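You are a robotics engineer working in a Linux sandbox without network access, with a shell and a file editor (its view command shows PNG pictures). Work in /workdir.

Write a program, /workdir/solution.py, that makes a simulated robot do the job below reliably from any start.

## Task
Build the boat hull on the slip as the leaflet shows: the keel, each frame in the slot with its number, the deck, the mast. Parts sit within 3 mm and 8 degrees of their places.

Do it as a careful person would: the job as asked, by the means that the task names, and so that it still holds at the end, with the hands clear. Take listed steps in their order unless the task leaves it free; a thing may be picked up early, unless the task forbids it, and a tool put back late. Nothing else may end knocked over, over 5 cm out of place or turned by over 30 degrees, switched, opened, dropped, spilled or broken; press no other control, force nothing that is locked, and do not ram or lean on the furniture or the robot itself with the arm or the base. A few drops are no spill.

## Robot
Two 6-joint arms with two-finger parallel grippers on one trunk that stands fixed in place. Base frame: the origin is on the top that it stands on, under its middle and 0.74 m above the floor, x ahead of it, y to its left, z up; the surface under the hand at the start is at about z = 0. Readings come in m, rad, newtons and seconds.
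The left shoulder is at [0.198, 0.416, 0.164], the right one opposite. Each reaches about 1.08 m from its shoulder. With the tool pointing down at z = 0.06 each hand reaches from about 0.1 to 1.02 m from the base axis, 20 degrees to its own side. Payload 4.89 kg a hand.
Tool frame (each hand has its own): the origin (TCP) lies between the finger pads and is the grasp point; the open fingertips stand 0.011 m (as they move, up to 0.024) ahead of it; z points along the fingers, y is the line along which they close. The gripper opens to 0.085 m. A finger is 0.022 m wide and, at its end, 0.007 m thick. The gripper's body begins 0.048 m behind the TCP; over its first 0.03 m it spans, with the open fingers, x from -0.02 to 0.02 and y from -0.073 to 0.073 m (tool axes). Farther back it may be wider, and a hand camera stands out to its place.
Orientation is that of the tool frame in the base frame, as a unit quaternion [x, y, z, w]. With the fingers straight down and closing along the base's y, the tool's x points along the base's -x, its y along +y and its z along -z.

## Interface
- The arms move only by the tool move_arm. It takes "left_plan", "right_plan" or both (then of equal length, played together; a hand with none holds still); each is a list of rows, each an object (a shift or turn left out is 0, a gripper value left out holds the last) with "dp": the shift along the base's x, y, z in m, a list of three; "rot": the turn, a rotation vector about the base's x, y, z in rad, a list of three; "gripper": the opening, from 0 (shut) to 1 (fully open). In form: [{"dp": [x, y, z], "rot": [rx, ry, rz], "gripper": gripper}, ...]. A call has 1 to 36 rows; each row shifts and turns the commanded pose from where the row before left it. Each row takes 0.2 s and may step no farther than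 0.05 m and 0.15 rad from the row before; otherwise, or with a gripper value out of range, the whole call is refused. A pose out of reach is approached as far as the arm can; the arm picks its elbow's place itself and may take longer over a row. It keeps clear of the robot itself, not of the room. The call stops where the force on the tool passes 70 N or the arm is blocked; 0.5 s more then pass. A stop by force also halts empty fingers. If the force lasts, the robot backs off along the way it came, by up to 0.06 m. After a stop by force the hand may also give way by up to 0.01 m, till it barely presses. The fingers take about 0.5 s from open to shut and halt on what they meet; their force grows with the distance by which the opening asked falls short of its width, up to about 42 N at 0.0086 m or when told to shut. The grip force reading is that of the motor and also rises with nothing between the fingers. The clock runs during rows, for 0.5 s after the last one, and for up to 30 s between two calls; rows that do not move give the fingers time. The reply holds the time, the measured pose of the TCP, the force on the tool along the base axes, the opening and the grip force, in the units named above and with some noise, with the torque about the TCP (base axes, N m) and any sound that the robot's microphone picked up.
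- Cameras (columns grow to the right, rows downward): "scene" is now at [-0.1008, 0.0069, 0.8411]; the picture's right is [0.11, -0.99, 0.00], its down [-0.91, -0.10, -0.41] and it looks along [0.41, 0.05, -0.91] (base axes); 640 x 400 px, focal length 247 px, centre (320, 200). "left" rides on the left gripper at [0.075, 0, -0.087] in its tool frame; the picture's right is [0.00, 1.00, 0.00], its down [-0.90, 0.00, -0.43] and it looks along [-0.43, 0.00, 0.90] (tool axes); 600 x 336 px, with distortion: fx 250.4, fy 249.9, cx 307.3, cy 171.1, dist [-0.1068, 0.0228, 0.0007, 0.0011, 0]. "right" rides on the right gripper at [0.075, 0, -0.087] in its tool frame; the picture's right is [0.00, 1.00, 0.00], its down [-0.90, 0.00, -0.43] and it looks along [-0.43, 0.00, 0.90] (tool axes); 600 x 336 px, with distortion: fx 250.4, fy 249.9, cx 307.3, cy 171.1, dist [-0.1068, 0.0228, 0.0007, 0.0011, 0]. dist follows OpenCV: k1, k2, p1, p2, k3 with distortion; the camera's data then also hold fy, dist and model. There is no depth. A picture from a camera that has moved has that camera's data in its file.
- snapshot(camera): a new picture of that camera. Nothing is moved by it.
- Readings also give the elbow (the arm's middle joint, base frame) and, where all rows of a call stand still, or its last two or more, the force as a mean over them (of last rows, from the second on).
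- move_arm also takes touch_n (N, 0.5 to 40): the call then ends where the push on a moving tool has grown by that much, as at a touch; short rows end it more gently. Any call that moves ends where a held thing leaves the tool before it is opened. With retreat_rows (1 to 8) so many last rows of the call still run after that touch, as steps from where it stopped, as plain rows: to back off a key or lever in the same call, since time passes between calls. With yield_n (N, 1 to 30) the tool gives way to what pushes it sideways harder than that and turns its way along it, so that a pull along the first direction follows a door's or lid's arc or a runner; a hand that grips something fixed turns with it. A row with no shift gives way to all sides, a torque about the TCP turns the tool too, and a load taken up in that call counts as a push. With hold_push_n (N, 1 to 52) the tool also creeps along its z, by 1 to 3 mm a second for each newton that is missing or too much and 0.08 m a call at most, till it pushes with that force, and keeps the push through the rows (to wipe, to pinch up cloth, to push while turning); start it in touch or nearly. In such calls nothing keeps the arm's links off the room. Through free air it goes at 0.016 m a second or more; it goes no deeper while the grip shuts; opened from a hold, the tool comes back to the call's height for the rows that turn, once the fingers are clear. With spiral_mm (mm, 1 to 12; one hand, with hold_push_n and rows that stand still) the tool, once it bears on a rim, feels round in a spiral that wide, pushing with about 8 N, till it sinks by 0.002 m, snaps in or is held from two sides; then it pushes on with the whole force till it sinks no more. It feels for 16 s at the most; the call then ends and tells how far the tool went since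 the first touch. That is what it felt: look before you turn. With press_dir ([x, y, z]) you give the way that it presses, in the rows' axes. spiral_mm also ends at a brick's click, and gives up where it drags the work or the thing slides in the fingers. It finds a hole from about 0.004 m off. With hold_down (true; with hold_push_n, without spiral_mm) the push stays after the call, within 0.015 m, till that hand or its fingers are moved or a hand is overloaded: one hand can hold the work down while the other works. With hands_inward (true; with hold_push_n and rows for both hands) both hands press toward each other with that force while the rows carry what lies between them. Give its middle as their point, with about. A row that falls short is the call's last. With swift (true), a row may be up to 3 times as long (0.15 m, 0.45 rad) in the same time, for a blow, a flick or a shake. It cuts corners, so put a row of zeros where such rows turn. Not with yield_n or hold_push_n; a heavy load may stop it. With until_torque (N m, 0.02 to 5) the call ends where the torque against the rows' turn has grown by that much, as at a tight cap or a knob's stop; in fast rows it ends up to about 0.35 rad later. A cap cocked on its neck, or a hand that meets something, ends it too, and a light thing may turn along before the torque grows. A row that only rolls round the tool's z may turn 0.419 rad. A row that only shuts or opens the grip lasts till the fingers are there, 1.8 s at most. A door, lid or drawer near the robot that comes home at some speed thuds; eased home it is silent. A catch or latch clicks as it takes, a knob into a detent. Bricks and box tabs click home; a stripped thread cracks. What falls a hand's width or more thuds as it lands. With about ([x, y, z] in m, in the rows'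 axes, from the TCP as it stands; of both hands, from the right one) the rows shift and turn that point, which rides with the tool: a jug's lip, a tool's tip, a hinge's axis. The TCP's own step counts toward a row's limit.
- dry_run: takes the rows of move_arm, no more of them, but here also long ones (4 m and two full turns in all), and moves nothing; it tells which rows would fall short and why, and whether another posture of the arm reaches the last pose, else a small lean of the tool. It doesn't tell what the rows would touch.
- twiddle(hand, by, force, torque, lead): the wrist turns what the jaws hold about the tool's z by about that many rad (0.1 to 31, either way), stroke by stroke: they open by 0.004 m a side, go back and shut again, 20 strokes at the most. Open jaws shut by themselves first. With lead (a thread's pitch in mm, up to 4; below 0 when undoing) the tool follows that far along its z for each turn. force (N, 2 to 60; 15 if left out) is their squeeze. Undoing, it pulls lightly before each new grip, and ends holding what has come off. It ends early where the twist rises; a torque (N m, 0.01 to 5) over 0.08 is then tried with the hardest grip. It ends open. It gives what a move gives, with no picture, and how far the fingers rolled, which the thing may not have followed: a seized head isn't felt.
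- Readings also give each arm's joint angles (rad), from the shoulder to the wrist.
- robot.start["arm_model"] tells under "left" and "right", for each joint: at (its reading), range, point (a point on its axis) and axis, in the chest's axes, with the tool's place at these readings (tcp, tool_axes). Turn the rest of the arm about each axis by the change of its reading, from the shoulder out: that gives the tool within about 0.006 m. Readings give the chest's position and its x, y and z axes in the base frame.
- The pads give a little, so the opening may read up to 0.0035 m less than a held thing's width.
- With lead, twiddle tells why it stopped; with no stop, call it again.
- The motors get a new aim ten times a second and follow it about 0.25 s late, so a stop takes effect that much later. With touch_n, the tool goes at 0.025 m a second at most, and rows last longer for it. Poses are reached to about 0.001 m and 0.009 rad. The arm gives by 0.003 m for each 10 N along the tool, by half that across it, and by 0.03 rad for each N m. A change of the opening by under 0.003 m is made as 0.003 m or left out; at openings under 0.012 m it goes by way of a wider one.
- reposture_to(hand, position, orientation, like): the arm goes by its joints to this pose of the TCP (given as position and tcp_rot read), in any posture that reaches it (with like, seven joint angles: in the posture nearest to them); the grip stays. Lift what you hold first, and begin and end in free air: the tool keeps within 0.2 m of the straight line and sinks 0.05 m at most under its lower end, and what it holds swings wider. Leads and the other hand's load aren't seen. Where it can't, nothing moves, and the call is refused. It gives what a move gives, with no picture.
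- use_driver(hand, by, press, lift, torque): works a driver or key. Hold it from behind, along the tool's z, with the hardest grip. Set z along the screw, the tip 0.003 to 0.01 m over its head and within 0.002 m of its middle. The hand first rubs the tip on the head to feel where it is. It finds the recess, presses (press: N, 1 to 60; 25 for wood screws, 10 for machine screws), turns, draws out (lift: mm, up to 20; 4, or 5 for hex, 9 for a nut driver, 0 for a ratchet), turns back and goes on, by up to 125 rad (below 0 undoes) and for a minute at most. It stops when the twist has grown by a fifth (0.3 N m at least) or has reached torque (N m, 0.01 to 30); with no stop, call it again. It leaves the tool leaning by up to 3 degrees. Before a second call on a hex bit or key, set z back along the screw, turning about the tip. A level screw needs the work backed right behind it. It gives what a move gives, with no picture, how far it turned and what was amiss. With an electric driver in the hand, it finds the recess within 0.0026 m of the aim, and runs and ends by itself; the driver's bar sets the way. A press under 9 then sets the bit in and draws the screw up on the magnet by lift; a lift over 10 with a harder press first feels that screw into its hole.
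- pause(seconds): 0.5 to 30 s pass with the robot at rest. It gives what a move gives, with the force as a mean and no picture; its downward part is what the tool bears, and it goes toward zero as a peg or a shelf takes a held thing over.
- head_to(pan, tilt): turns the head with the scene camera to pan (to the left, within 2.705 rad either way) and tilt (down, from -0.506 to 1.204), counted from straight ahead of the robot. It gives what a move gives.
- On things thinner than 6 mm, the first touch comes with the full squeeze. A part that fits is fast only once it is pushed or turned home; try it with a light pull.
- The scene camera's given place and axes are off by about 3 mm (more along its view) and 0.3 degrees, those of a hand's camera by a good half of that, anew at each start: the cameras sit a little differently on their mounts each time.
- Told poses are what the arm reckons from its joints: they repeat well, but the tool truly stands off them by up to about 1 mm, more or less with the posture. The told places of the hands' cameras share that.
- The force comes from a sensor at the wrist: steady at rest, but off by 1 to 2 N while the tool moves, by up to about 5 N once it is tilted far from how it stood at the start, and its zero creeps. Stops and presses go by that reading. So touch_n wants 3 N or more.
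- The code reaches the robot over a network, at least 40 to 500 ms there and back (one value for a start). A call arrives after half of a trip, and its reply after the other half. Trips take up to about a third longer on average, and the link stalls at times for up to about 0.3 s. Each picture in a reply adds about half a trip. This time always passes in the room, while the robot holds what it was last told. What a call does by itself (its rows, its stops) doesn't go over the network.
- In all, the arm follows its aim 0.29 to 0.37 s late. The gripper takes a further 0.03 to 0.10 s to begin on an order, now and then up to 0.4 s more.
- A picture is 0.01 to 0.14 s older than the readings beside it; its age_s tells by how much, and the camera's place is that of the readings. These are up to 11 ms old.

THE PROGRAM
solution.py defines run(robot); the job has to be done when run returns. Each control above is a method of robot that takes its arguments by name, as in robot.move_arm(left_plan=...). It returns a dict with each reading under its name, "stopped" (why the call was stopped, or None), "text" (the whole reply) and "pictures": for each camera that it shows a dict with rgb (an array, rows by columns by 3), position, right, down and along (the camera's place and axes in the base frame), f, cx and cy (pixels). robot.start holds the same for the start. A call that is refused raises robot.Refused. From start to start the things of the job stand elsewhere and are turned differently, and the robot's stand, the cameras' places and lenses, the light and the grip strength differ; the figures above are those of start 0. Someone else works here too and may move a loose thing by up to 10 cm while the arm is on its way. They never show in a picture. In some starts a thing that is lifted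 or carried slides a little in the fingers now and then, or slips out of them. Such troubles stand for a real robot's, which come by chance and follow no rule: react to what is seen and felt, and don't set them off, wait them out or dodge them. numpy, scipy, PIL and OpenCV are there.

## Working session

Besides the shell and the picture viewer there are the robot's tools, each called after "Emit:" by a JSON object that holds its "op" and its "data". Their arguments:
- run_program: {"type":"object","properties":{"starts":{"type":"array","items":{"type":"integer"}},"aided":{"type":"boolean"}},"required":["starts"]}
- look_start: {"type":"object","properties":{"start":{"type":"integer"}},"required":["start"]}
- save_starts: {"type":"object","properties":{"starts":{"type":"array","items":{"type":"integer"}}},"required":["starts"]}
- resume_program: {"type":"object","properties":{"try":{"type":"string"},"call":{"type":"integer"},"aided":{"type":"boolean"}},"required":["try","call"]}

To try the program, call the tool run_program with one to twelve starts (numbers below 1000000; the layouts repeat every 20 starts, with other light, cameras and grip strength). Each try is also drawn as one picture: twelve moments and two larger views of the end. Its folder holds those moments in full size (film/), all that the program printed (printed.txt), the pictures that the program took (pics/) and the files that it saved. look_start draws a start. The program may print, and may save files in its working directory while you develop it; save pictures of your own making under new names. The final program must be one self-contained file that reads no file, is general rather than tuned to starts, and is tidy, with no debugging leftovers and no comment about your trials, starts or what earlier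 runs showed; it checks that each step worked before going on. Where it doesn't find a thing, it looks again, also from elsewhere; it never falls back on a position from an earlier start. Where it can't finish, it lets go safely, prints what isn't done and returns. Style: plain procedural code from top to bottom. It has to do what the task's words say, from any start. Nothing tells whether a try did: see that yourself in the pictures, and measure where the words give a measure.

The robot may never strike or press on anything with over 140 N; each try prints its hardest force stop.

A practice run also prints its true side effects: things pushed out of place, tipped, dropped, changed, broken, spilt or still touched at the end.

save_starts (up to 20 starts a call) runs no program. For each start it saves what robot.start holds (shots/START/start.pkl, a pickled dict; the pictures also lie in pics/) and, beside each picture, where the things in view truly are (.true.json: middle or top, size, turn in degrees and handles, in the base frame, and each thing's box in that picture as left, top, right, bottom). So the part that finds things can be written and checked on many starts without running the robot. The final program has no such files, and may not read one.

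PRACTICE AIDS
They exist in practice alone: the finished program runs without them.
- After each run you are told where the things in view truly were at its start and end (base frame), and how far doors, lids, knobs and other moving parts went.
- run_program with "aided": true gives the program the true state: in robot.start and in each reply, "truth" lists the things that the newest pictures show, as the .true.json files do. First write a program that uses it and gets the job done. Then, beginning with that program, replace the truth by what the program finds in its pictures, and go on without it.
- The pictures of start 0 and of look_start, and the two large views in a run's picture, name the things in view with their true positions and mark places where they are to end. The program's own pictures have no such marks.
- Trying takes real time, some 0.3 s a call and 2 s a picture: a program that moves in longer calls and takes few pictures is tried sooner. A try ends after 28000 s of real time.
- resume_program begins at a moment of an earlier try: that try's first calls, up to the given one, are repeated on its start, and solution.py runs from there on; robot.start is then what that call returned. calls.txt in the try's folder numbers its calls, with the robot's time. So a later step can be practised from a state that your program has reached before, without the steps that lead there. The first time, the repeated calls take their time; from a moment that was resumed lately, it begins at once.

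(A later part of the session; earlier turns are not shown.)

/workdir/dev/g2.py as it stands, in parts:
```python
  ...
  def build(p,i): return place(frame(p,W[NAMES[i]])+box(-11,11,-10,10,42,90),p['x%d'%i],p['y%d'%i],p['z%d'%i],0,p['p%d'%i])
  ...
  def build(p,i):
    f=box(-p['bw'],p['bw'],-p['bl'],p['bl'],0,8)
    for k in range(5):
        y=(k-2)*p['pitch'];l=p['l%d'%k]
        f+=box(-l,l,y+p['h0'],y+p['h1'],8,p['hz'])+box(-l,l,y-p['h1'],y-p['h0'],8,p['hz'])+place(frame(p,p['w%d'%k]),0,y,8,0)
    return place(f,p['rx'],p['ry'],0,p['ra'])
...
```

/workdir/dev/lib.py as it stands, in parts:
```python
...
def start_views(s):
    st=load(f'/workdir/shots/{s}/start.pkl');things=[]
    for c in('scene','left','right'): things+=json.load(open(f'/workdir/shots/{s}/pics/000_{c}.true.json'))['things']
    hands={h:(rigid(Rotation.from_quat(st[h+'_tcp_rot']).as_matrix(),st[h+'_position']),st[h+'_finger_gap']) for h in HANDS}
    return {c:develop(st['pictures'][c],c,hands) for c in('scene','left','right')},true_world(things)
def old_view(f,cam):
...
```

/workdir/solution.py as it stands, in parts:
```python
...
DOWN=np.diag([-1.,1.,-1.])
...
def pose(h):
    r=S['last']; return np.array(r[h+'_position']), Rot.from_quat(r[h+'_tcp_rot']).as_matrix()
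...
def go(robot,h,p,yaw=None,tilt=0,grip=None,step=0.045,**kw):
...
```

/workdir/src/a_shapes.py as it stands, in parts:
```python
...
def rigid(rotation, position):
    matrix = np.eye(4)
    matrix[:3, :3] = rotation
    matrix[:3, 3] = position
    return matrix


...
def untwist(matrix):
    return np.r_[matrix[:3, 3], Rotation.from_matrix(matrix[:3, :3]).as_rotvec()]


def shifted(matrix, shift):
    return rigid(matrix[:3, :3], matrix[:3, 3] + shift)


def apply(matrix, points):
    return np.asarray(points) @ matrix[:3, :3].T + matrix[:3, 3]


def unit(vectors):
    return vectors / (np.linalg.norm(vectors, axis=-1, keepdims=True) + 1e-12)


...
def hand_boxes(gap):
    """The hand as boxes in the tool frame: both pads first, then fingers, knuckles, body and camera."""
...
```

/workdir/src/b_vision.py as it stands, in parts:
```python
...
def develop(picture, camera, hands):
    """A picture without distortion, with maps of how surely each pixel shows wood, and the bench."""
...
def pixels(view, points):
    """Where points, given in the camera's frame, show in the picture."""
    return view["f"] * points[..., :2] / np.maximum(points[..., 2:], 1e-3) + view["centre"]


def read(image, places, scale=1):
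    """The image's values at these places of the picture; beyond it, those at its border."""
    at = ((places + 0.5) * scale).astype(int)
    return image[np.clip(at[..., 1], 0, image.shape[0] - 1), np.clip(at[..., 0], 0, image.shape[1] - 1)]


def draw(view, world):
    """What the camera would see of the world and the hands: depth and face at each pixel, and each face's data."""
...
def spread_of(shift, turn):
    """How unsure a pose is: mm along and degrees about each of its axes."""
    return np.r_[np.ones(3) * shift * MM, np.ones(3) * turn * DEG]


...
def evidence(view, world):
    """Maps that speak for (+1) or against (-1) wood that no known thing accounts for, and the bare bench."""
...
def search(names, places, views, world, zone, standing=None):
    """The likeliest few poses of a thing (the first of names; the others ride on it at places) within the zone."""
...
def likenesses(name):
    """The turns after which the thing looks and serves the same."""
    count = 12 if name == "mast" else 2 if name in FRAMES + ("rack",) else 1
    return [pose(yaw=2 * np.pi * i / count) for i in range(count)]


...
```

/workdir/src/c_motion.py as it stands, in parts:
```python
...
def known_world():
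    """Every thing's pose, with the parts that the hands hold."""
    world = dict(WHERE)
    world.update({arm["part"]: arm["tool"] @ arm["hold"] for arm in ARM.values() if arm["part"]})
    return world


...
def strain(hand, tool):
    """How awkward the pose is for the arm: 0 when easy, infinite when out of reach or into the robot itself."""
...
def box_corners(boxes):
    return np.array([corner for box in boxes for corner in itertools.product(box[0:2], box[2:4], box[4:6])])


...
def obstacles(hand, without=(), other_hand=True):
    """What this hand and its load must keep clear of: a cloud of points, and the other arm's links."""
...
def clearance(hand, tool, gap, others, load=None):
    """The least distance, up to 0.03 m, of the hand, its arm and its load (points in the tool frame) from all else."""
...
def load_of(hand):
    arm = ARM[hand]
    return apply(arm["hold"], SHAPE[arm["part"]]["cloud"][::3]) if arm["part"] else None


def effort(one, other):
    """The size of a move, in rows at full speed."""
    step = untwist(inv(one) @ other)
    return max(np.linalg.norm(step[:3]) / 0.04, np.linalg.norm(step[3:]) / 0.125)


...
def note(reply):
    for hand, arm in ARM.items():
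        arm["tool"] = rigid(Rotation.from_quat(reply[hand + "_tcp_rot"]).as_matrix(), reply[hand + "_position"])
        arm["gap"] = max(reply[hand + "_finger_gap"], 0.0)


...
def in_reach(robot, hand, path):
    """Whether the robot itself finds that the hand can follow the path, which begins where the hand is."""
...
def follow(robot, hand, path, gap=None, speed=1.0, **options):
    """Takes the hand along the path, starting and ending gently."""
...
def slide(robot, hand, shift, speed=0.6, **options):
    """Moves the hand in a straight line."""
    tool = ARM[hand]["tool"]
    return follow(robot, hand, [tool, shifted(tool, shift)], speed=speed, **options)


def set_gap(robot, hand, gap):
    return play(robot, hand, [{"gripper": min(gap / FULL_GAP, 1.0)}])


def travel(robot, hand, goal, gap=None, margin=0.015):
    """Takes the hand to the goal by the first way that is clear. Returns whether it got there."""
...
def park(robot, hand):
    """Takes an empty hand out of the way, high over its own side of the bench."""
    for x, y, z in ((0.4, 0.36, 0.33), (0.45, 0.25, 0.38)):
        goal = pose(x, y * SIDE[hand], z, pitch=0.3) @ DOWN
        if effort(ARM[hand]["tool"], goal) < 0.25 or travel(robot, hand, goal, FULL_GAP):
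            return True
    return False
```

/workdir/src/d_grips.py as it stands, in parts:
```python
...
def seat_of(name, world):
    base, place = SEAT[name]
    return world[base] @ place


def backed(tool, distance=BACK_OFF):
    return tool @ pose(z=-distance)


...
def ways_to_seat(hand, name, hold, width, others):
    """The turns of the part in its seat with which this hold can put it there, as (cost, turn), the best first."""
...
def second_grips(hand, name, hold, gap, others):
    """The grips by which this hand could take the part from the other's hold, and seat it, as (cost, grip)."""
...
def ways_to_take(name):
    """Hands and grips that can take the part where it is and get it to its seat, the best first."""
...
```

```bash
cd /workdir/src && cat > e_job.py <<'E'


# ---------------------------------------------------------------- looking

BASES = ("slip", "rack", "board")
RIDES = {}  # the base that a part stands on
LOST = {}  # where a part was last known to be, when it is no longer there
GOOD = 0.55  # a model that fits worse than this is not where the thing is
ON_BENCH = spread_of((4, 4, 0.3), (0.15, 0.15, 1.5))
IN_PLACE = spread_of((1.5, 1.5, 0.4), (0.2, 0.2, 0.5))
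IN_HAND = spread_of((4, 0.7, 6), (1.2, 3.5, 1))
ANYHOW = spread_of(4, 3)


def look(robot, hand):
    picture = robot.snapshot(camera=hand)["pictures"][hand]
    return develop(picture, hand, {name: (arm["tool"], arm["gap"]) for name, arm in ARM.items()})


def middle_of(name, world):
    return world[name] @ pose(*SHAPE[name]["middle"])


def look_at(robot, hand, focus, earlier=(), axis=None, elevation=0.95, distance=0.25):
    """Takes the empty hand where it sees the focus, from another side than in the earlier views, and looks.

    It looks about along the axis, if one is given. Returns a list with the view, or an empty one.
    """
    others, options = obstacles(hand), []
    for azimuth, steeper, farther in itertools.product(np.arange(18) * 20 * DEG, (0, 0.25, 0.5), (0, 0.05, 0.11)):
        rise = elevation + steeper
        ray = np.array([np.cos(azimuth) * np.cos(rise), np.sin(azimuth) * np.cos(rise), np.sin(rise)])
        tool = pose(yaw=azimuth + np.pi, pitch=rise - 1.27) @ DOWN
        tool[:3, 3] = focus + (distance + farther) * ray - tool[:3, :3] @ CAMERA[:3, 3]
        cost = strain(hand, tool) + 2 * steeper + 8 * farther + 0.02 * effort(ARM[hand]["tool"], tool)
        cost += sum(12 * max(ray @ unit(view["told"][:3, 3] - focus) - 0.7, 0) for view in earlier)
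        if axis is not None:
            cost += 3 * abs(abs(unit(ray[:2]) @ unit(axis[:2])) - 0.93)
        if cost < np.inf:
            sight = focus + np.outer(np.linspace(0.04, distance, 16), ray)
            options.append((cost + 0.3 * (others["tree"].query(sight)[0] < 0.012).sum(), tool))
    clear = (tool for _, tool in sorted(options, key=lambda option: option[0])
             if clearance(hand, tool, FULL_GAP, others) > 0.018)
    for tool in itertools.islice(clear, 8):
        if travel(robot, hand, tool, FULL_GAP):
            return [look(robot, hand)]
    return []


def look_over_bench(robot, again=0):
    """Pictures of the whole bench by both hands; when it is done again, from somewhat other places."""
    views = []
    for hand in HANDS + HANDS[:1]:
        park(robot, hand)
    for hand in HANDS:
        for x, y, z, pitch in ((0.4, 0.12, 0.33, 0.44), (0.4, 0.22, 0.35, -0.25), (0.4, 0.36, 0.33, 0.3)):
            tool = pose(x + 0.03 * (again % 2), SIDE[hand] * (y + 0.05 * (again % 3)), z, -0.3 * SIDE[hand] * (again % 3),
                        pitch)
            if travel(robot, hand, tool @ DOWN, FULL_GAP):
                views.append(look(robot, hand))
    return views


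def measure_room(views):
    """Finds how far the free bench goes to both sides, and to the leaflet and the wall at its back."""
    xs, ys = np.arange(0.2, 0.9, 0.01), np.arange(-0.9, 0.9, 0.01)
    grid = np.stack(np.meshgrid(xs, ys, [0.0], indexing="ij"), -1)[:, :, 0]
    free, other = np.zeros(grid.shape[:2], bool), np.zeros(grid.shape[:2], bool)
    for view in views:
        at = pixels(view, apply(inv(eye(view)), grid))
        bench = read(cv2.blur(evidence(view, WHERE)[..., 1], (3, 3)), at) * (read(draw(view, WHERE)["face"], at, FINE) == 0)
        free |= bench > 0.7
        other |= bench < -0.7
    blocked = cv2.morphologyEx((other & ~free).astype(np.uint8), cv2.MORPH_OPEN, np.ones((3, 3), np.uint8)) > 0
    walled = blocked[xs < 0.45].mean(0) > 0.6
    ROOM["sides"] = (ys[walled & (ys < -0.4)].max(initial=-0.9) + 0.015, ys[walled & (ys > 0.4)].min(initial=0.9) - 0.015)
    inside = (ys > ROOM["sides"][0]) & (ys < ROOM["sides"][1])
    far = np.where(blocked & (xs > 0.4)[:, None], xs[:, None], xs[-1]).min(0)[inside] - 0.01
    far = np.minimum(far, np.percentile(far, 75))
    ROOM["y"], ROOM["far"] = ys[inside], np.minimum(far, np.minimum(np.roll(far, 1), np.roll(far, -1)))
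    log("room", np.round(ROOM["sides"], 2), np.round(ROOM["far"][::6], 2).tolist())


def with_riders(base):
    return [base] + [name for name in PARTS if RIDES.get(name) == base]


def best_fitting(views, names, places, candidates, spread, sweeps=(6,)):
    """Of the candidate poses of the first of names, the one that fits best, as (quality, world)."""
    best = (0, WHERE)
    for candidate in candidates:
        world = {**WHERE, **{name: candidate @ place for name, place in zip(names, places)}}
        world, quality = fit(views, world, [(names, middle_of(names[0], world), spread)], sweeps)
        log("   candidate", names[0], np.round(middle_of(names[0], world)[:3, 3], 3), np.round(quality[names[0]], 2), off(names[0], world))
        best = max(best, (quality[names[0]][0], world), key=lambda pair: pair[0])
    return best


def find_base(views, base):
    """Finds the slip, the rack or the board, with the parts that stand on it: where it was, or else anywhere."""
    names = with_riders(base)
    if base in WHERE:
        places = [inv(WHERE[base]) @ WHERE[name] for name in names]
        quality, world = best_fitting(views, names, places, [WHERE[base]], ON_BENCH)
    else:
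        stations = {name: pose(0, RACK_PITCH * MM * (i - 2), 8 * MM) for i, name in enumerate(FRAMES)}
        places, quality = [np.eye(4)] + [{**ON_BOARD, **stations}[name] for name in names[1:]], 0
    if quality < GOOD + 0.1:
        rest = {name: place for name, place in WHERE.items() if name not in names}
        found = search(names, places, views, rest, ((0.05, -0.65), (0.62, 0.65)), standing=0)
        quality, world = best_fitting(views, names, places, found + [WHERE[name] for name in WHERE if name == base], ON_BENCH)
    if quality > GOOD:
        WHERE.update(world)
    return quality > GOOD


def find_part(views, name, near=None, reach=0.35):
    """Finds a part that may lie anyhow: near a point, or else anywhere on the bench."""
    guesses = [WHERE.pop(name)] if name in WHERE else []
    zone = ((0.03, -0.7), (0.68, 0.7)) if near is None else (near[:2] - reach, np.minimum(near[:2] + reach, (0.68, 1)))
    found = search([name], [np.eye(4)], views, WHERE, zone)
    quality, world = best_fitting(views, [name], [np.eye(4)], guesses + found, ANYHOW)
    if quality > GOOD:
        WHERE.update(world)
    return quality > GOOD


def sort_frames(views):
    """Tells the frames in the rack apart by their widths."""
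    stations = [WHERE.pop(name) for name in FRAMES]
    merit = np.array([[fit(views, {**WHERE, name: station}, [([name], station, spread_of((1.5, 0.5, 0.2), 0.3))],
                           sweeps=())[1][name][0] for station in stations] for name in FRAMES])
    log("frames\n", np.round(merit, 2))
    WHERE.update({FRAMES[frame]: stations[station] for frame, station in zip(*linear_sum_assignment(-merit))})


def take_stock(robot):
    """Finds everything on the bench, and how the cameras truly sit on the hands."""
    RIDES.update({"keel": "board", "mast": "board", **dict.fromkeys(FRAMES, "rack")})
    views = []
    for again in range(3):
        views += look_over_bench(robot, again)
        if all([find_base(views, base) for base in BASES]):
            break
    else:
        return False
    find_part(views, "deck")
    measure_room(views)
    rack_views = []
    for hand in HANDS:
        own = min(BASES[1:], key=lambda base: -SIDE[hand] * WHERE[base][1, 3])
        for base in ("slip", own):
            close = []
            for _ in range(2):
                close += look_at(robot, hand, middle_of(base, WHERE)[:3, 3], close, elevation=0.9, distance=0.27,
                                 axis=WHERE[base][:3, 1] if base == "rack" else None)
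            views += close
            rack_views += close if base == "rack" else []
        park(robot, hand)
    world, _ = fit(views, WHERE, [([base], WHERE[base], ON_BENCH) for base in BASES], (5,), calibrate=True)
    WHERE.update({name: world[base] @ inv(WHERE[base]) @ WHERE[name] for base in BASES for name in with_riders(base)})
    log("mount", {hand: np.round(untwist(MOUNT[hand]) * 1000, 1).tolist() for hand in HANDS})
    sort_frames(rack_views or views)
    if not find_part(views, "deck"):
        LOST["deck"] = None
    log("stock", [(name, off(name, WHERE)) for name in WHERE])
    return True


def look_again(robot, again):
    """Checks where everything is, and searches for what is no longer there."""
    views = look_over_bench(robot, again)
    for base in BASES:
        find_base(views, base)
    for name in [name for name in PARTS if name in WHERE]:
        _, quality = fit(views, WHERE, [([name], middle_of(name, WHERE), IN_PLACE)], sweeps=())
        log("   check", name, np.round(quality[name], 2))
        if quality[name][0] < GOOD - 0.1 and quality[name][1] > 150:
            forget(name)
    for name, near in list(LOST.items()):
        if find_part(views, name, near) or near is not None and find_part(views, name):
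            look_closely(robot, name)


def forget(name):
    LOST[name] = middle_of(name, WHERE)[:3, 3]
    RIDES.pop(name, None)
    del WHERE[name]


def look_closely(robot, name):
    """Settles how a part lies, from near by and from several sides."""
    focus, views = middle_of(name, WHERE)[:3, 3], []
    hand = "left" if focus[1] > 0 else "right"
    park(robot, OTHER[hand])
    for _ in range(3):
        views += look_at(robot, hand, focus, views, elevation=0.85, distance=0.2 if name in FRAMES else 0.26)
    if views and find_part(views, name, focus, reach=0.08 if name in FRAMES else 0.18):
        LOST.pop(name, None)
        RIDES.pop(name, None)
    else:
        LOST[name] = focus


def hull_bodies(name):
    """What already stands on the slip, as bodies to fit, with the one that takes this part on its own."""
    groups = (["slip"], ["keel"] + list(FRAMES), ["deck"])
    groups = [[member for member in group if member in with_riders("slip") and member != name] for group in groups]
    return [(group, WHERE[group[0]], IN_PLACE) for group in groups if group]


def measure_held(robot, hand, with_hull=True):
    """Measures by both cameras how the hand holds its part, and where the hull is. Returns whether they fit."""
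    arm, views = ARM[hand], [look(robot, each) for each in HANDS]
    name = arm["part"]
    for doubt, sweeps in ((1, (14, 6)), (3, (30, 14, 6))):
        hull = [(names, pivot, doubt * spread) for names, pivot, spread in hull_bodies(name)] if with_hull else []
        world, quality = fit(views, known_world(), [([name], arm["tool"], doubt * IN_HAND)] + hull, sweeps)
        log("   held", {key: np.round(value, 2).tolist() for key, value in quality.items()}, off(name, world, with_hull))
        if all(quality[each][0] > GOOD for each in [name] + [SEAT[name][0]] * with_hull):
            arm["hold"] = inv(arm["tool"]) @ world.pop(name)
            WHERE.update(world)
            return True
    return False


def seat_error(name, world):
    """The shift and the turn by which the part's middle is off its seat, in the axes of the seat."""
    middle = pose(*SHAPE[name]["middle"])
    errors = [untwist(inv(seat_of(name, world) @ middle) @ world[name] @ turn @ middle) for turn in likenesses(name)]
    error = min(errors, key=lambda each: np.linalg.norm(each[3:]))
    return error * (1, 1, 1, 1, 1, name != "mast")


def seated(name, world):
    error = seat_error(name, world)
    log("   seat error", name, np.round(error[:3] / MM, 1), np.round(error[3:] / DEG, 1))
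    return np.abs(error[:3]).max() < 2.2 * MM and np.linalg.norm(error[3:]) < (4 if name in FRAMES else 2) * DEG


# ---------------------------------------------------------------- handling a part

def close_in(robot, hand, tool, grip):
    """Goes on from the backed-off pose to the grip and shuts the fingers. Returns whether they hold the part."""
    arm, start = ARM[hand], ARM[hand]["tool"]
    follow(robot, hand, [start, backed(tool)], speed=0.5)
    slide(robot, hand, tool[:3, 3] - arm["tool"][:3, 3], touch_n=10)
    short = np.linalg.norm(tool[:3, 3] - arm["tool"][:3, 3])
    if short < 3 * MM:
        set_gap(robot, hand, 0)
        log("   shut on", arm["gap"], "for", grip["width"])
        if arm["gap"] > 2 * MM and -4 * MM < arm["gap"] - grip["width"] < 4 * MM:
            return True
        set_gap(robot, hand, grip["gap"])
    log("   missed, short", round(short, 4))
    slide(robot, hand, start[:3, 3] - arm["tool"][:3, 3])
    return False


def lift(robot, hand):
    """Raises the part straight up till it is clear of what was round it."""
    tool, others, load = ARM[hand]["tool"], obstacles(hand), load_of(hand)
    heights = np.arange(0.02, 0.13, 0.01)
    clear = (up for up in heights if clearance(hand, shifted(tool, up * UP), ARM[hand]["gap"], others, load) > 0.014)
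    return slide(robot, hand, next(clear, heights[-1]) * UP, speed=0.4)


def pick_up(robot, name):
    """Takes the part from where it is, after a last look from right over it. Returns whether that went well."""
    options = ways_to_take(name)
    skip = min(FAILED.get(name, 0), len(options) // 2)
    for hand, grip in options[skip:skip + 10]:
        tool = WHERE[name] @ grip["tool"]
        log("take", name, hand, "cost", round(grip["cost"], 2), np.round(tool[:3, 3], 3), np.round(tool[:3, 2], 2))
        park(robot, OTHER[hand])
        if not (travel(robot, hand, backed(tool), grip["gap"]) and in_reach(robot, hand, [ARM[hand]["tool"], tool])):
            continue
        base = RIDES.get(name)
        bodies = [([name], middle_of(name, WHERE), spread_of((1.5, 1.5, 0.7), 0.8))]
        bodies += [([each for each in with_riders(base) if each != name], WHERE[base], IN_PLACE)] if base else []
        world, quality = fit([look(robot, hand)], WHERE, bodies, sweeps=(8,))
        log("   before grip", {key: np.round(value, 2).tolist() for key, value in quality.items()}, off(name, world))
        if quality[name][0] < GOOD:
            return False
        WHERE.update(world)
        if not close_in(robot, hand, WHERE[name] @ grip["tool"], grip):
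            break
        ARM[hand].update(part=name, hold=inv(grip["tool"]))
        RIDES.pop(name, None)
        del WHERE[name]
        return lift(robot, hand)
    FAILED[name] = FAILED.get(name, 0) + 1
    return False


def let_go(robot, hand):
    """Opens the fingers a little and draws the hand back along them."""
    arm = ARM[hand]
    WHERE[arm["part"]] = arm["tool"] @ arm["hold"]
    arm["part"] = None
    set_gap(robot, hand, arm["gap"] + RELEASE)
    slide(robot, hand, -BACK_OFF * arm["tool"][:3, 2])


def meetings(giver, hold, grip):
    """Poses of the part at which both hands can hold it, with the two tools making a V, the easiest first."""
    taker = OTHER[giver]
    one, other = hold[2, :3], grip["tool"][:3, 2]
    down, across = unit(one + other), unit(other - one) * SIDE[giver]
    upright = rigid(np.array([np.cross(across, -down), across, -down]), (0, 0, 0)) @ pose(*-grip["tool"][:3, 3])
    options = []
    for x, y, z, yaw, pitch, roll in itertools.product((0.34, 0.42), (0, 0.15, -0.15), (0.2, 0.27), (0, 0.5, -0.5, 1, -1),
                                                       (0, 0.4, -0.4), (0, 0.3, -0.3)):
        place = pose(x, y, z, yaw, pitch, roll) @ upright
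        cost = strain(giver, place @ inv(hold))
        if cost < np.inf:
            cost += max(strain(taker, place @ grip["tool"]), strain(taker, backed(place @ grip["tool"])))
            options += [(cost + 4 * z + 0.2 * (abs(yaw) + abs(pitch) + abs(roll)), place)] if cost < np.inf else []
    return [place for _, place in sorted(options, key=lambda option: option[0])]


def hand_over(robot, giver):
    """Passes the part to the other hand, in a grip that can seat it. Returns whether it did."""
    taker, arm = OTHER[giver], ARM[giver]
    name, others = arm["part"], obstacles(giver, other_hand=False)
    park(robot, taker)
    for _, grip in second_grips(taker, name, arm["hold"], arm["gap"] + RELEASE, others)[:8]:
        clear = (place for place in meetings(giver, arm["hold"], grip)
                 if clearance(giver, place @ inv(arm["hold"]), arm["gap"], others, load_of(giver)) > 0.025
                 and clearance(taker, backed(place @ grip["tool"]), grip["gap"], others) > 0.02)
        for place in itertools.islice(clear, 2):
            log("hand over", name, "cost", round(grip["cost"], 2), np.round(place[:3, 3], 3))
            if travel(robot, giver, place @ inv(arm["hold"])) and arm["part"]:
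                tool = arm["tool"] @ arm["hold"] @ grip["tool"]
                if (travel(robot, taker, backed(tool), grip["gap"], margin=0.008)
                        and in_reach(robot, taker, [ARM[taker]["tool"], tool]) and measure_held(robot, giver, False)
                        and close_in(robot, taker, arm["tool"] @ arm["hold"] @ grip["tool"], grip)):
                    let_go(robot, giver)
                    del WHERE[name]
                    ARM[taker].update(part=name, hold=inv(grip["tool"]))
                    return park(robot, giver)
            if not arm["part"]:
                return False
            park(robot, taker)
    return False


def put_down(robot, hand):
    """Lays the part on a free spot of the bench, or failing that on what is under it, and lets go."""
    arm, others, load = ARM[hand], obstacles(hand), load_of(hand)
    drop = apply(arm["tool"], np.vstack([load, box_corners(hand_boxes(arm["gap"])) * MM]))[:, 2].min()
    spots = [shifted(arm["tool"], (x, y, 0.04 - drop)) for x in np.arange(-0.2, 0.21, 0.04) for y in np.arange(-0.4, 0.41, 0.04)]
    free = (spot for spot in sorted(spots, key=lambda spot: effort(arm["tool"], spot))
            if strain(hand, spot) < 0.5 and clearance(hand, shifted(spot, -0.02 * UP), arm["gap"], others, load) > 0.018)
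    any(travel(robot, hand, spot) or not arm["part"] for spot in itertools.islice(free, 3))
    name = arm["part"]
    if name:
        slide(robot, hand, -arm["tool"][2, 3] * UP, touch_n=5)
    if arm["part"]:
        let_go(robot, hand)
        forget(name)


def line_up(robot, hand, turn, height):
    """Brings the part straight over its seat, measuring after each move. Returns whether it is there."""
    arm = ARM[hand]
    name = arm["part"]
    for step in range(6):
        wanted = shifted(seat_of(name, WHERE) @ turn, height * UP)
        error = untwist(inv(wanted) @ arm["tool"] @ arm["hold"])
        if name == "mast":
            wanted, error[5] = wanted @ pose(yaw=error[5]), 0
        log("   line up", np.round(error[:3] / MM, 1), np.round(error[3:] / DEG, 2))
        level = np.linalg.norm(error[3:]) < (1 if name == "mast" or name in FRAMES else 0.5) * DEG
        if level and np.linalg.norm(error[:2]) < 0.5 * MM + 0.1 * MM * step and abs(error[2]) < 2 * MM:
            return True
        goal = wanted @ inv(arm["hold"])
        if level:
            goal = shifted(arm["tool"], wanted[:3, 3] - (arm["tool"] @ arm["hold"])[:3, 3])
        if not (follow(robot, hand, [arm["tool"], goal], speed=0.4) and measure_held(robot, hand)):
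            return False
    return np.linalg.norm(error[:2]) < 1.5 * MM


def put_in(robot, hand):
    """Carries the part over its seat, and lowers it in while the other hand watches. Returns whether it sits."""
    arm, watcher = ARM[hand], OTHER[hand]
    name = arm["part"]
    park(robot, watcher)
    for _, turn in ways_to_seat(hand, name, arm["hold"], arm["gap"], obstacles(hand, other_hand=False))[:4]:
        tool = seat_of(name, WHERE) @ turn @ inv(arm["hold"])
        if travel(robot, hand, shifted(tool, (ENTRY[name] + HOVER) * UP)) and in_reach(robot, hand, [arm["tool"], tool]):
            break
        if not arm["part"]:
            return False
    else:
        return False
    focus, views = apply(seat_of(name, WHERE), (0, 0, ENTRY[name] + 0.02)), []
    for attempt in range(5):
        if attempt % 2 == 0:
            views += look_at(robot, watcher, focus, views, arm["tool"][:3, 1], 0.6, 0.25 if name in FRAMES else 0.28)
        if measure_held(robot, hand) and line_up(robot, hand, turn, ENTRY[name] + 5 * MM):
            slide(robot, hand, -(ENTRY[name] + 7.5 * MM) * UP, touch_n=8 + 3 * attempt)
            if arm["part"] and measure_held(robot, hand) and seated(name, known_world()):
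                let_go(robot, hand)
                return check_seated(robot, name)
        if not arm["part"]:
            return False
        height = (arm["tool"] @ arm["hold"])[2, 3] - seat_of(name, WHERE)[2, 3]
        slide(robot, hand, max(ENTRY[name] + 0.012 - height, 0.003) * UP, speed=0.4)
        if not arm["part"]:
            return False
    return False


def check_seated(robot, name):
    """Looks with both hands, from where they are, at the part that was just let go."""
    bodies = [([name], middle_of(name, WHERE), spread_of(1.5, 1))] + hull_bodies(name)
    world, quality = fit([look(robot, hand) for hand in HANDS], WHERE, bodies, sweeps=(8,))
    log("   let go", {key: np.round(value, 2).tolist() for key, value in quality.items()}, off(name, world, True))
    if quality[name][0] < GOOD:
        forget(name)
        return False
    WHERE.update(world)
    if seated(name, WHERE):
        RIDES[name] = "slip"
    return name in RIDES


# ---------------------------------------------------------------- the job

FAILED = {}  # how often a grip on each part has failed


def build_in(robot, name):
    """Gets one part into its seat, from wherever it is or falls to. Returns whether it sits there."""
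    for attempt in range(12):
        hand = next((hand for hand in HANDS if ARM[hand]["part"]), None)
        log("==", name, "attempt", attempt, "hand", hand, "lost", list(LOST))
        if hand:
            if put_in(robot, hand):
                return True
            if ARM[hand]["part"] and not hand_over(robot, hand) and ARM[hand]["part"]:
                put_down(robot, hand)
        elif name in LOST:
            look_again(robot, attempt)
        elif seated(name, WHERE):
            RIDES[name] = "slip"
            return True
        elif not pick_up(robot, name) and name in WHERE:
            LOST[name] = middle_of(name, WHERE)[:3, 3]
    return False


def run(robot):
    note(robot.start)
    if not take_stock(robot):
        print("Not done: the slip, the rack and the board were not all found. Nothing was touched.")
        return
    for name in PARTS:
        if not build_in(robot, name):
            break
    for hand in HANDS:
        if ARM[hand]["part"]:
            put_down(robot, hand)
    for hand in HANDS:
        park(robot, hand)
    missing = [name for name in PARTS if RIDES.get(name) != "slip"]
    print("Not done: %s." % ", ".join(missing) if missing else "The hull is built.")
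E
cat > /workdir/dev/wrap.py <<'E'


# ======== development wrapper (not part of the final program)
import pickle, time, traceback
_LOG = open("log.txt", "w"); _S = {"t": 0, "n": 0, "truth": {}, "calls": 0}
_TN={'building slip':('slip',25,0),'boat keel':('keel',42.5,0),'bow frame':('frame 1',30,0),'fore frame':('frame 2',30,0),'midship frame':('frame 3',30,0),'aft frame':('frame 4',30,0),'stern frame':('frame 5',30,0),'boat deck':('deck',12.5,0),'boat mast':('mast',91,0),'frame rack board':('rack',16,0),'keel and deck board':('board',17,90)}
def log(*a): print("%6.1f #%d p%d" % (_S["t"], _S["calls"], _S["n"]), *a, file=_LOG, flush=True)
def off(name, world, rel=False):
    T = _S["truth"]
    if name not in T or name not in world: return ""
    d = (middle_of(name, world)[:3, 3] - T[name]["centre"]) * 1000
    s = "off(%.1f %.1f %.1f tilt %.0f/%s)" % (*d, np.degrees(np.arccos(np.clip(world[name][2, 2], -1, 1))), T[name]["tilt"])
    if rel and SEAT[name][0] in T:
        b = SEAT[name][0]; s += " rel(%.1f %.1f %.1f)" % tuple(d - (middle_of(b, world)[:3, 3] - T[b]["centre"]) * 1000)
    return s
class _Proxy:
    def __init__(self, robot): self.r = robot; self.start = robot.start; self.Refused = robot.Refused; self.seen(robot.start)
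    def seen(self, r):
        _S["t"] = r.get("t", _S["t"])
        held = [a["part"] for a in ARM.values()]
        for t in r.get("truth") or []:
            if t["name"] in _TN:
                k = _TN[t["name"]][0]; o = _S["truth"].get(k)
                if o and k not in held and (np.linalg.norm(np.subtract(o["centre"], t["centre"])) > 0.0025 or abs(o["yaw"] - t["yaw"]) % 358 > 1):
                    log("MOVED", k, o["centre"], o["yaw"], "->", t["centre"], t["yaw"], t["tilt"])
                _S["truth"][k] = t
    def __getattr__(self, name):
        def call(**kw):
            if name == "move_arm": kw = _inject(self.r, kw)
            r = getattr(self.r, name)(**kw); _S["calls"] += 1; self.seen(r)
            if r.get("stopped"): log("STOP", r["stopped"][:110], [r.get(h + "_wrist_force") for h in HANDS if h + "_plan" in kw])
            if r.get("heard"): log("HEARD", r["heard"])
            if "leant" in r["text"] or name == "move_arm" and "short" in r["text"]: log("TEXT", [l for l in r["text"].split("\n") if "leant" in l or "short" in l])
            if name == "snapshot":
                _S["n"] += 1
                pickle.dump({"pic": r["pictures"][kw["camera"]], "camera": kw["camera"], "ARM": ARM, "WHERE": WHERE, "MOUNT": MOUNT, "RIDES": RIDES, "ROOM": ROOM, "LOST": LOST, "truth": _S["truth"]}, open("v%03d.pkl" % _S["n"], "wb"))
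            return r
        return call
def _inject(robot, kw):
    """Fault injection: opens the fingers part way through a carry."""
    for hand in HANDS:
        rows, part = kw.get(hand + "_plan"), ARM[hand]["part"]
        if rows and part and _DROPS.get(part) and len(rows) >= _DROPS[part][0][1] and "touch_n" not in kw:
            share = _DROPS[part].pop(0)[0]; cut = max(1, int(share * len(rows)))
            log("INJECT drop", part, share)
            robot.move_arm(**{hand + "_plan": rows[:cut - 1] + [dict(rows[cut - 1], gripper=min(1, ARM[hand]["gap"] / 0.085 + 0.25))]})
            return {hand + "_plan": [{"gripper": 0}]}
    return kw
_run = run
def run(robot):
    t0 = time.process_time()
    _setup(robot)
    try: _run(_Proxy(robot))
    except Exception: log(traceback.format_exc()); print("CRASH", traceback.format_exc()[-300:])
    log("END cpu %.0f" % (time.process_time() - t0))
_DROPS = {}
def _setup(robot): pass
E
cat > /workdir/dev/build.py <<'E'
import sys,glob,re
src=''.join(open(f).read() for f in sorted(glob.glob('/workdir/src/[a-e]_*.py')))
if sys.argv[1]=='final':
    src=''.join(l for l in src.splitlines(True) if not re.match(r'\s*log\(',l))
else:
    src+=open('/workdir/dev/wrap.py').read()
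    for f in sys.argv[2:]: src+=open(f).read()
open('/workdir/solution.py','w').write(src);compile(src,'s','exec');print(len(src.splitlines()),'lines')
E
cd /workdir && python3 dev/build.py dev
```

```text
1526 lines
```

Emit:
{"op": "run_program", "data": {"starts": [8], "aided": true}}

```text
start 8: the program ran to its end; ended at 771 s after 557 calls; force stops 0; side effects: none; picture: runs/009_start8/film.png
truly, at the start (base frame, m): building slip middle [0.33, 0.075, 0.025], turned -36.0 degrees; boat keel middle [0.335, -0.16, 0.051], turned 2.0 degrees; bow frame middle [0.406, 0.362, 0.038], turned -102.0 degrees; fore frame middle [0.271, 0.391, 0.038], turned -102.0 degrees; midship frame middle [0.451, 0.353, 0.038], turned -102.0 degrees; aft frame middle [0.361, 0.372, 0.038], turned -102.0 degrees; stern frame middle [0.316, 0.381, 0.038], turned -102.0 degrees; boat deck middle [0.386, -0.341, 0.019], turned -42.0 degrees; boat mast middle [0.213, -0.31, 0.099], turned -88.0 degrees; leaflet middle [0.619, 0.057, 0.133], turned -93.0 degrees; frame rack board middle [0.361, 0.372, 0.016], turned -102.0 degrees; pear bowl blank middle [0.68, 0.515, 0.021], turned -171.0 degrees; oak bowl blank middle [0.665, 0.635, 0.017], turned -126.0 degrees; keel and deck board middle [0.336, -0.226, 0.017], turned -88.0 degrees
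truly, at the end (base frame, m): building slip middle [0.33, 0.075, 0.025], turned -36.0 degrees; boat keel middle [0.335, 0.072, 0.055], turned -36.0 degrees; bow frame middle [0.398, 0.025, 0.058], turned -126.0 degrees; fore frame middle [0.363, 0.051, 0.058], turned -127.0 degrees; midship frame middle [0.327, 0.077, 0.058], turned -126.0 degrees; aft frame middle [0.292, 0.103, 0.058], turned -126.0 degrees; stern frame middle [0.256, 0.129, 0.058], turned -126.0 degrees; boat deck middle [0.335, 0.073, 0.101], turned -36.0 degrees; boat mast middle [0.345, 0.065, 0.135], turned -8.0 degrees; frame rack board middle [0.361, 0.372, 0.016], turned -102.0 degrees; keel and deck board middle [0.348, -0.243, 0.017], turned -81.0 degrees; lime spindle blank middle [0.663, -0.4, 0.023], turned -169.0 degrees; cherry spindle blank middle [0.655, -0.485, 0.018], turned 174.0 degrees; walnut spindle blank middle [0.64, -0.56, 0.021], turned -178.0 degrees; leaflet middle [0.623, 0.06, 0.133], turned -94.0 degrees; pear bowl blank middle [0.68, 0.515, 0.021], turned -171.0 degrees
Not done: frame 1, frame 2, frame 3, frame 4, frame 5.
```

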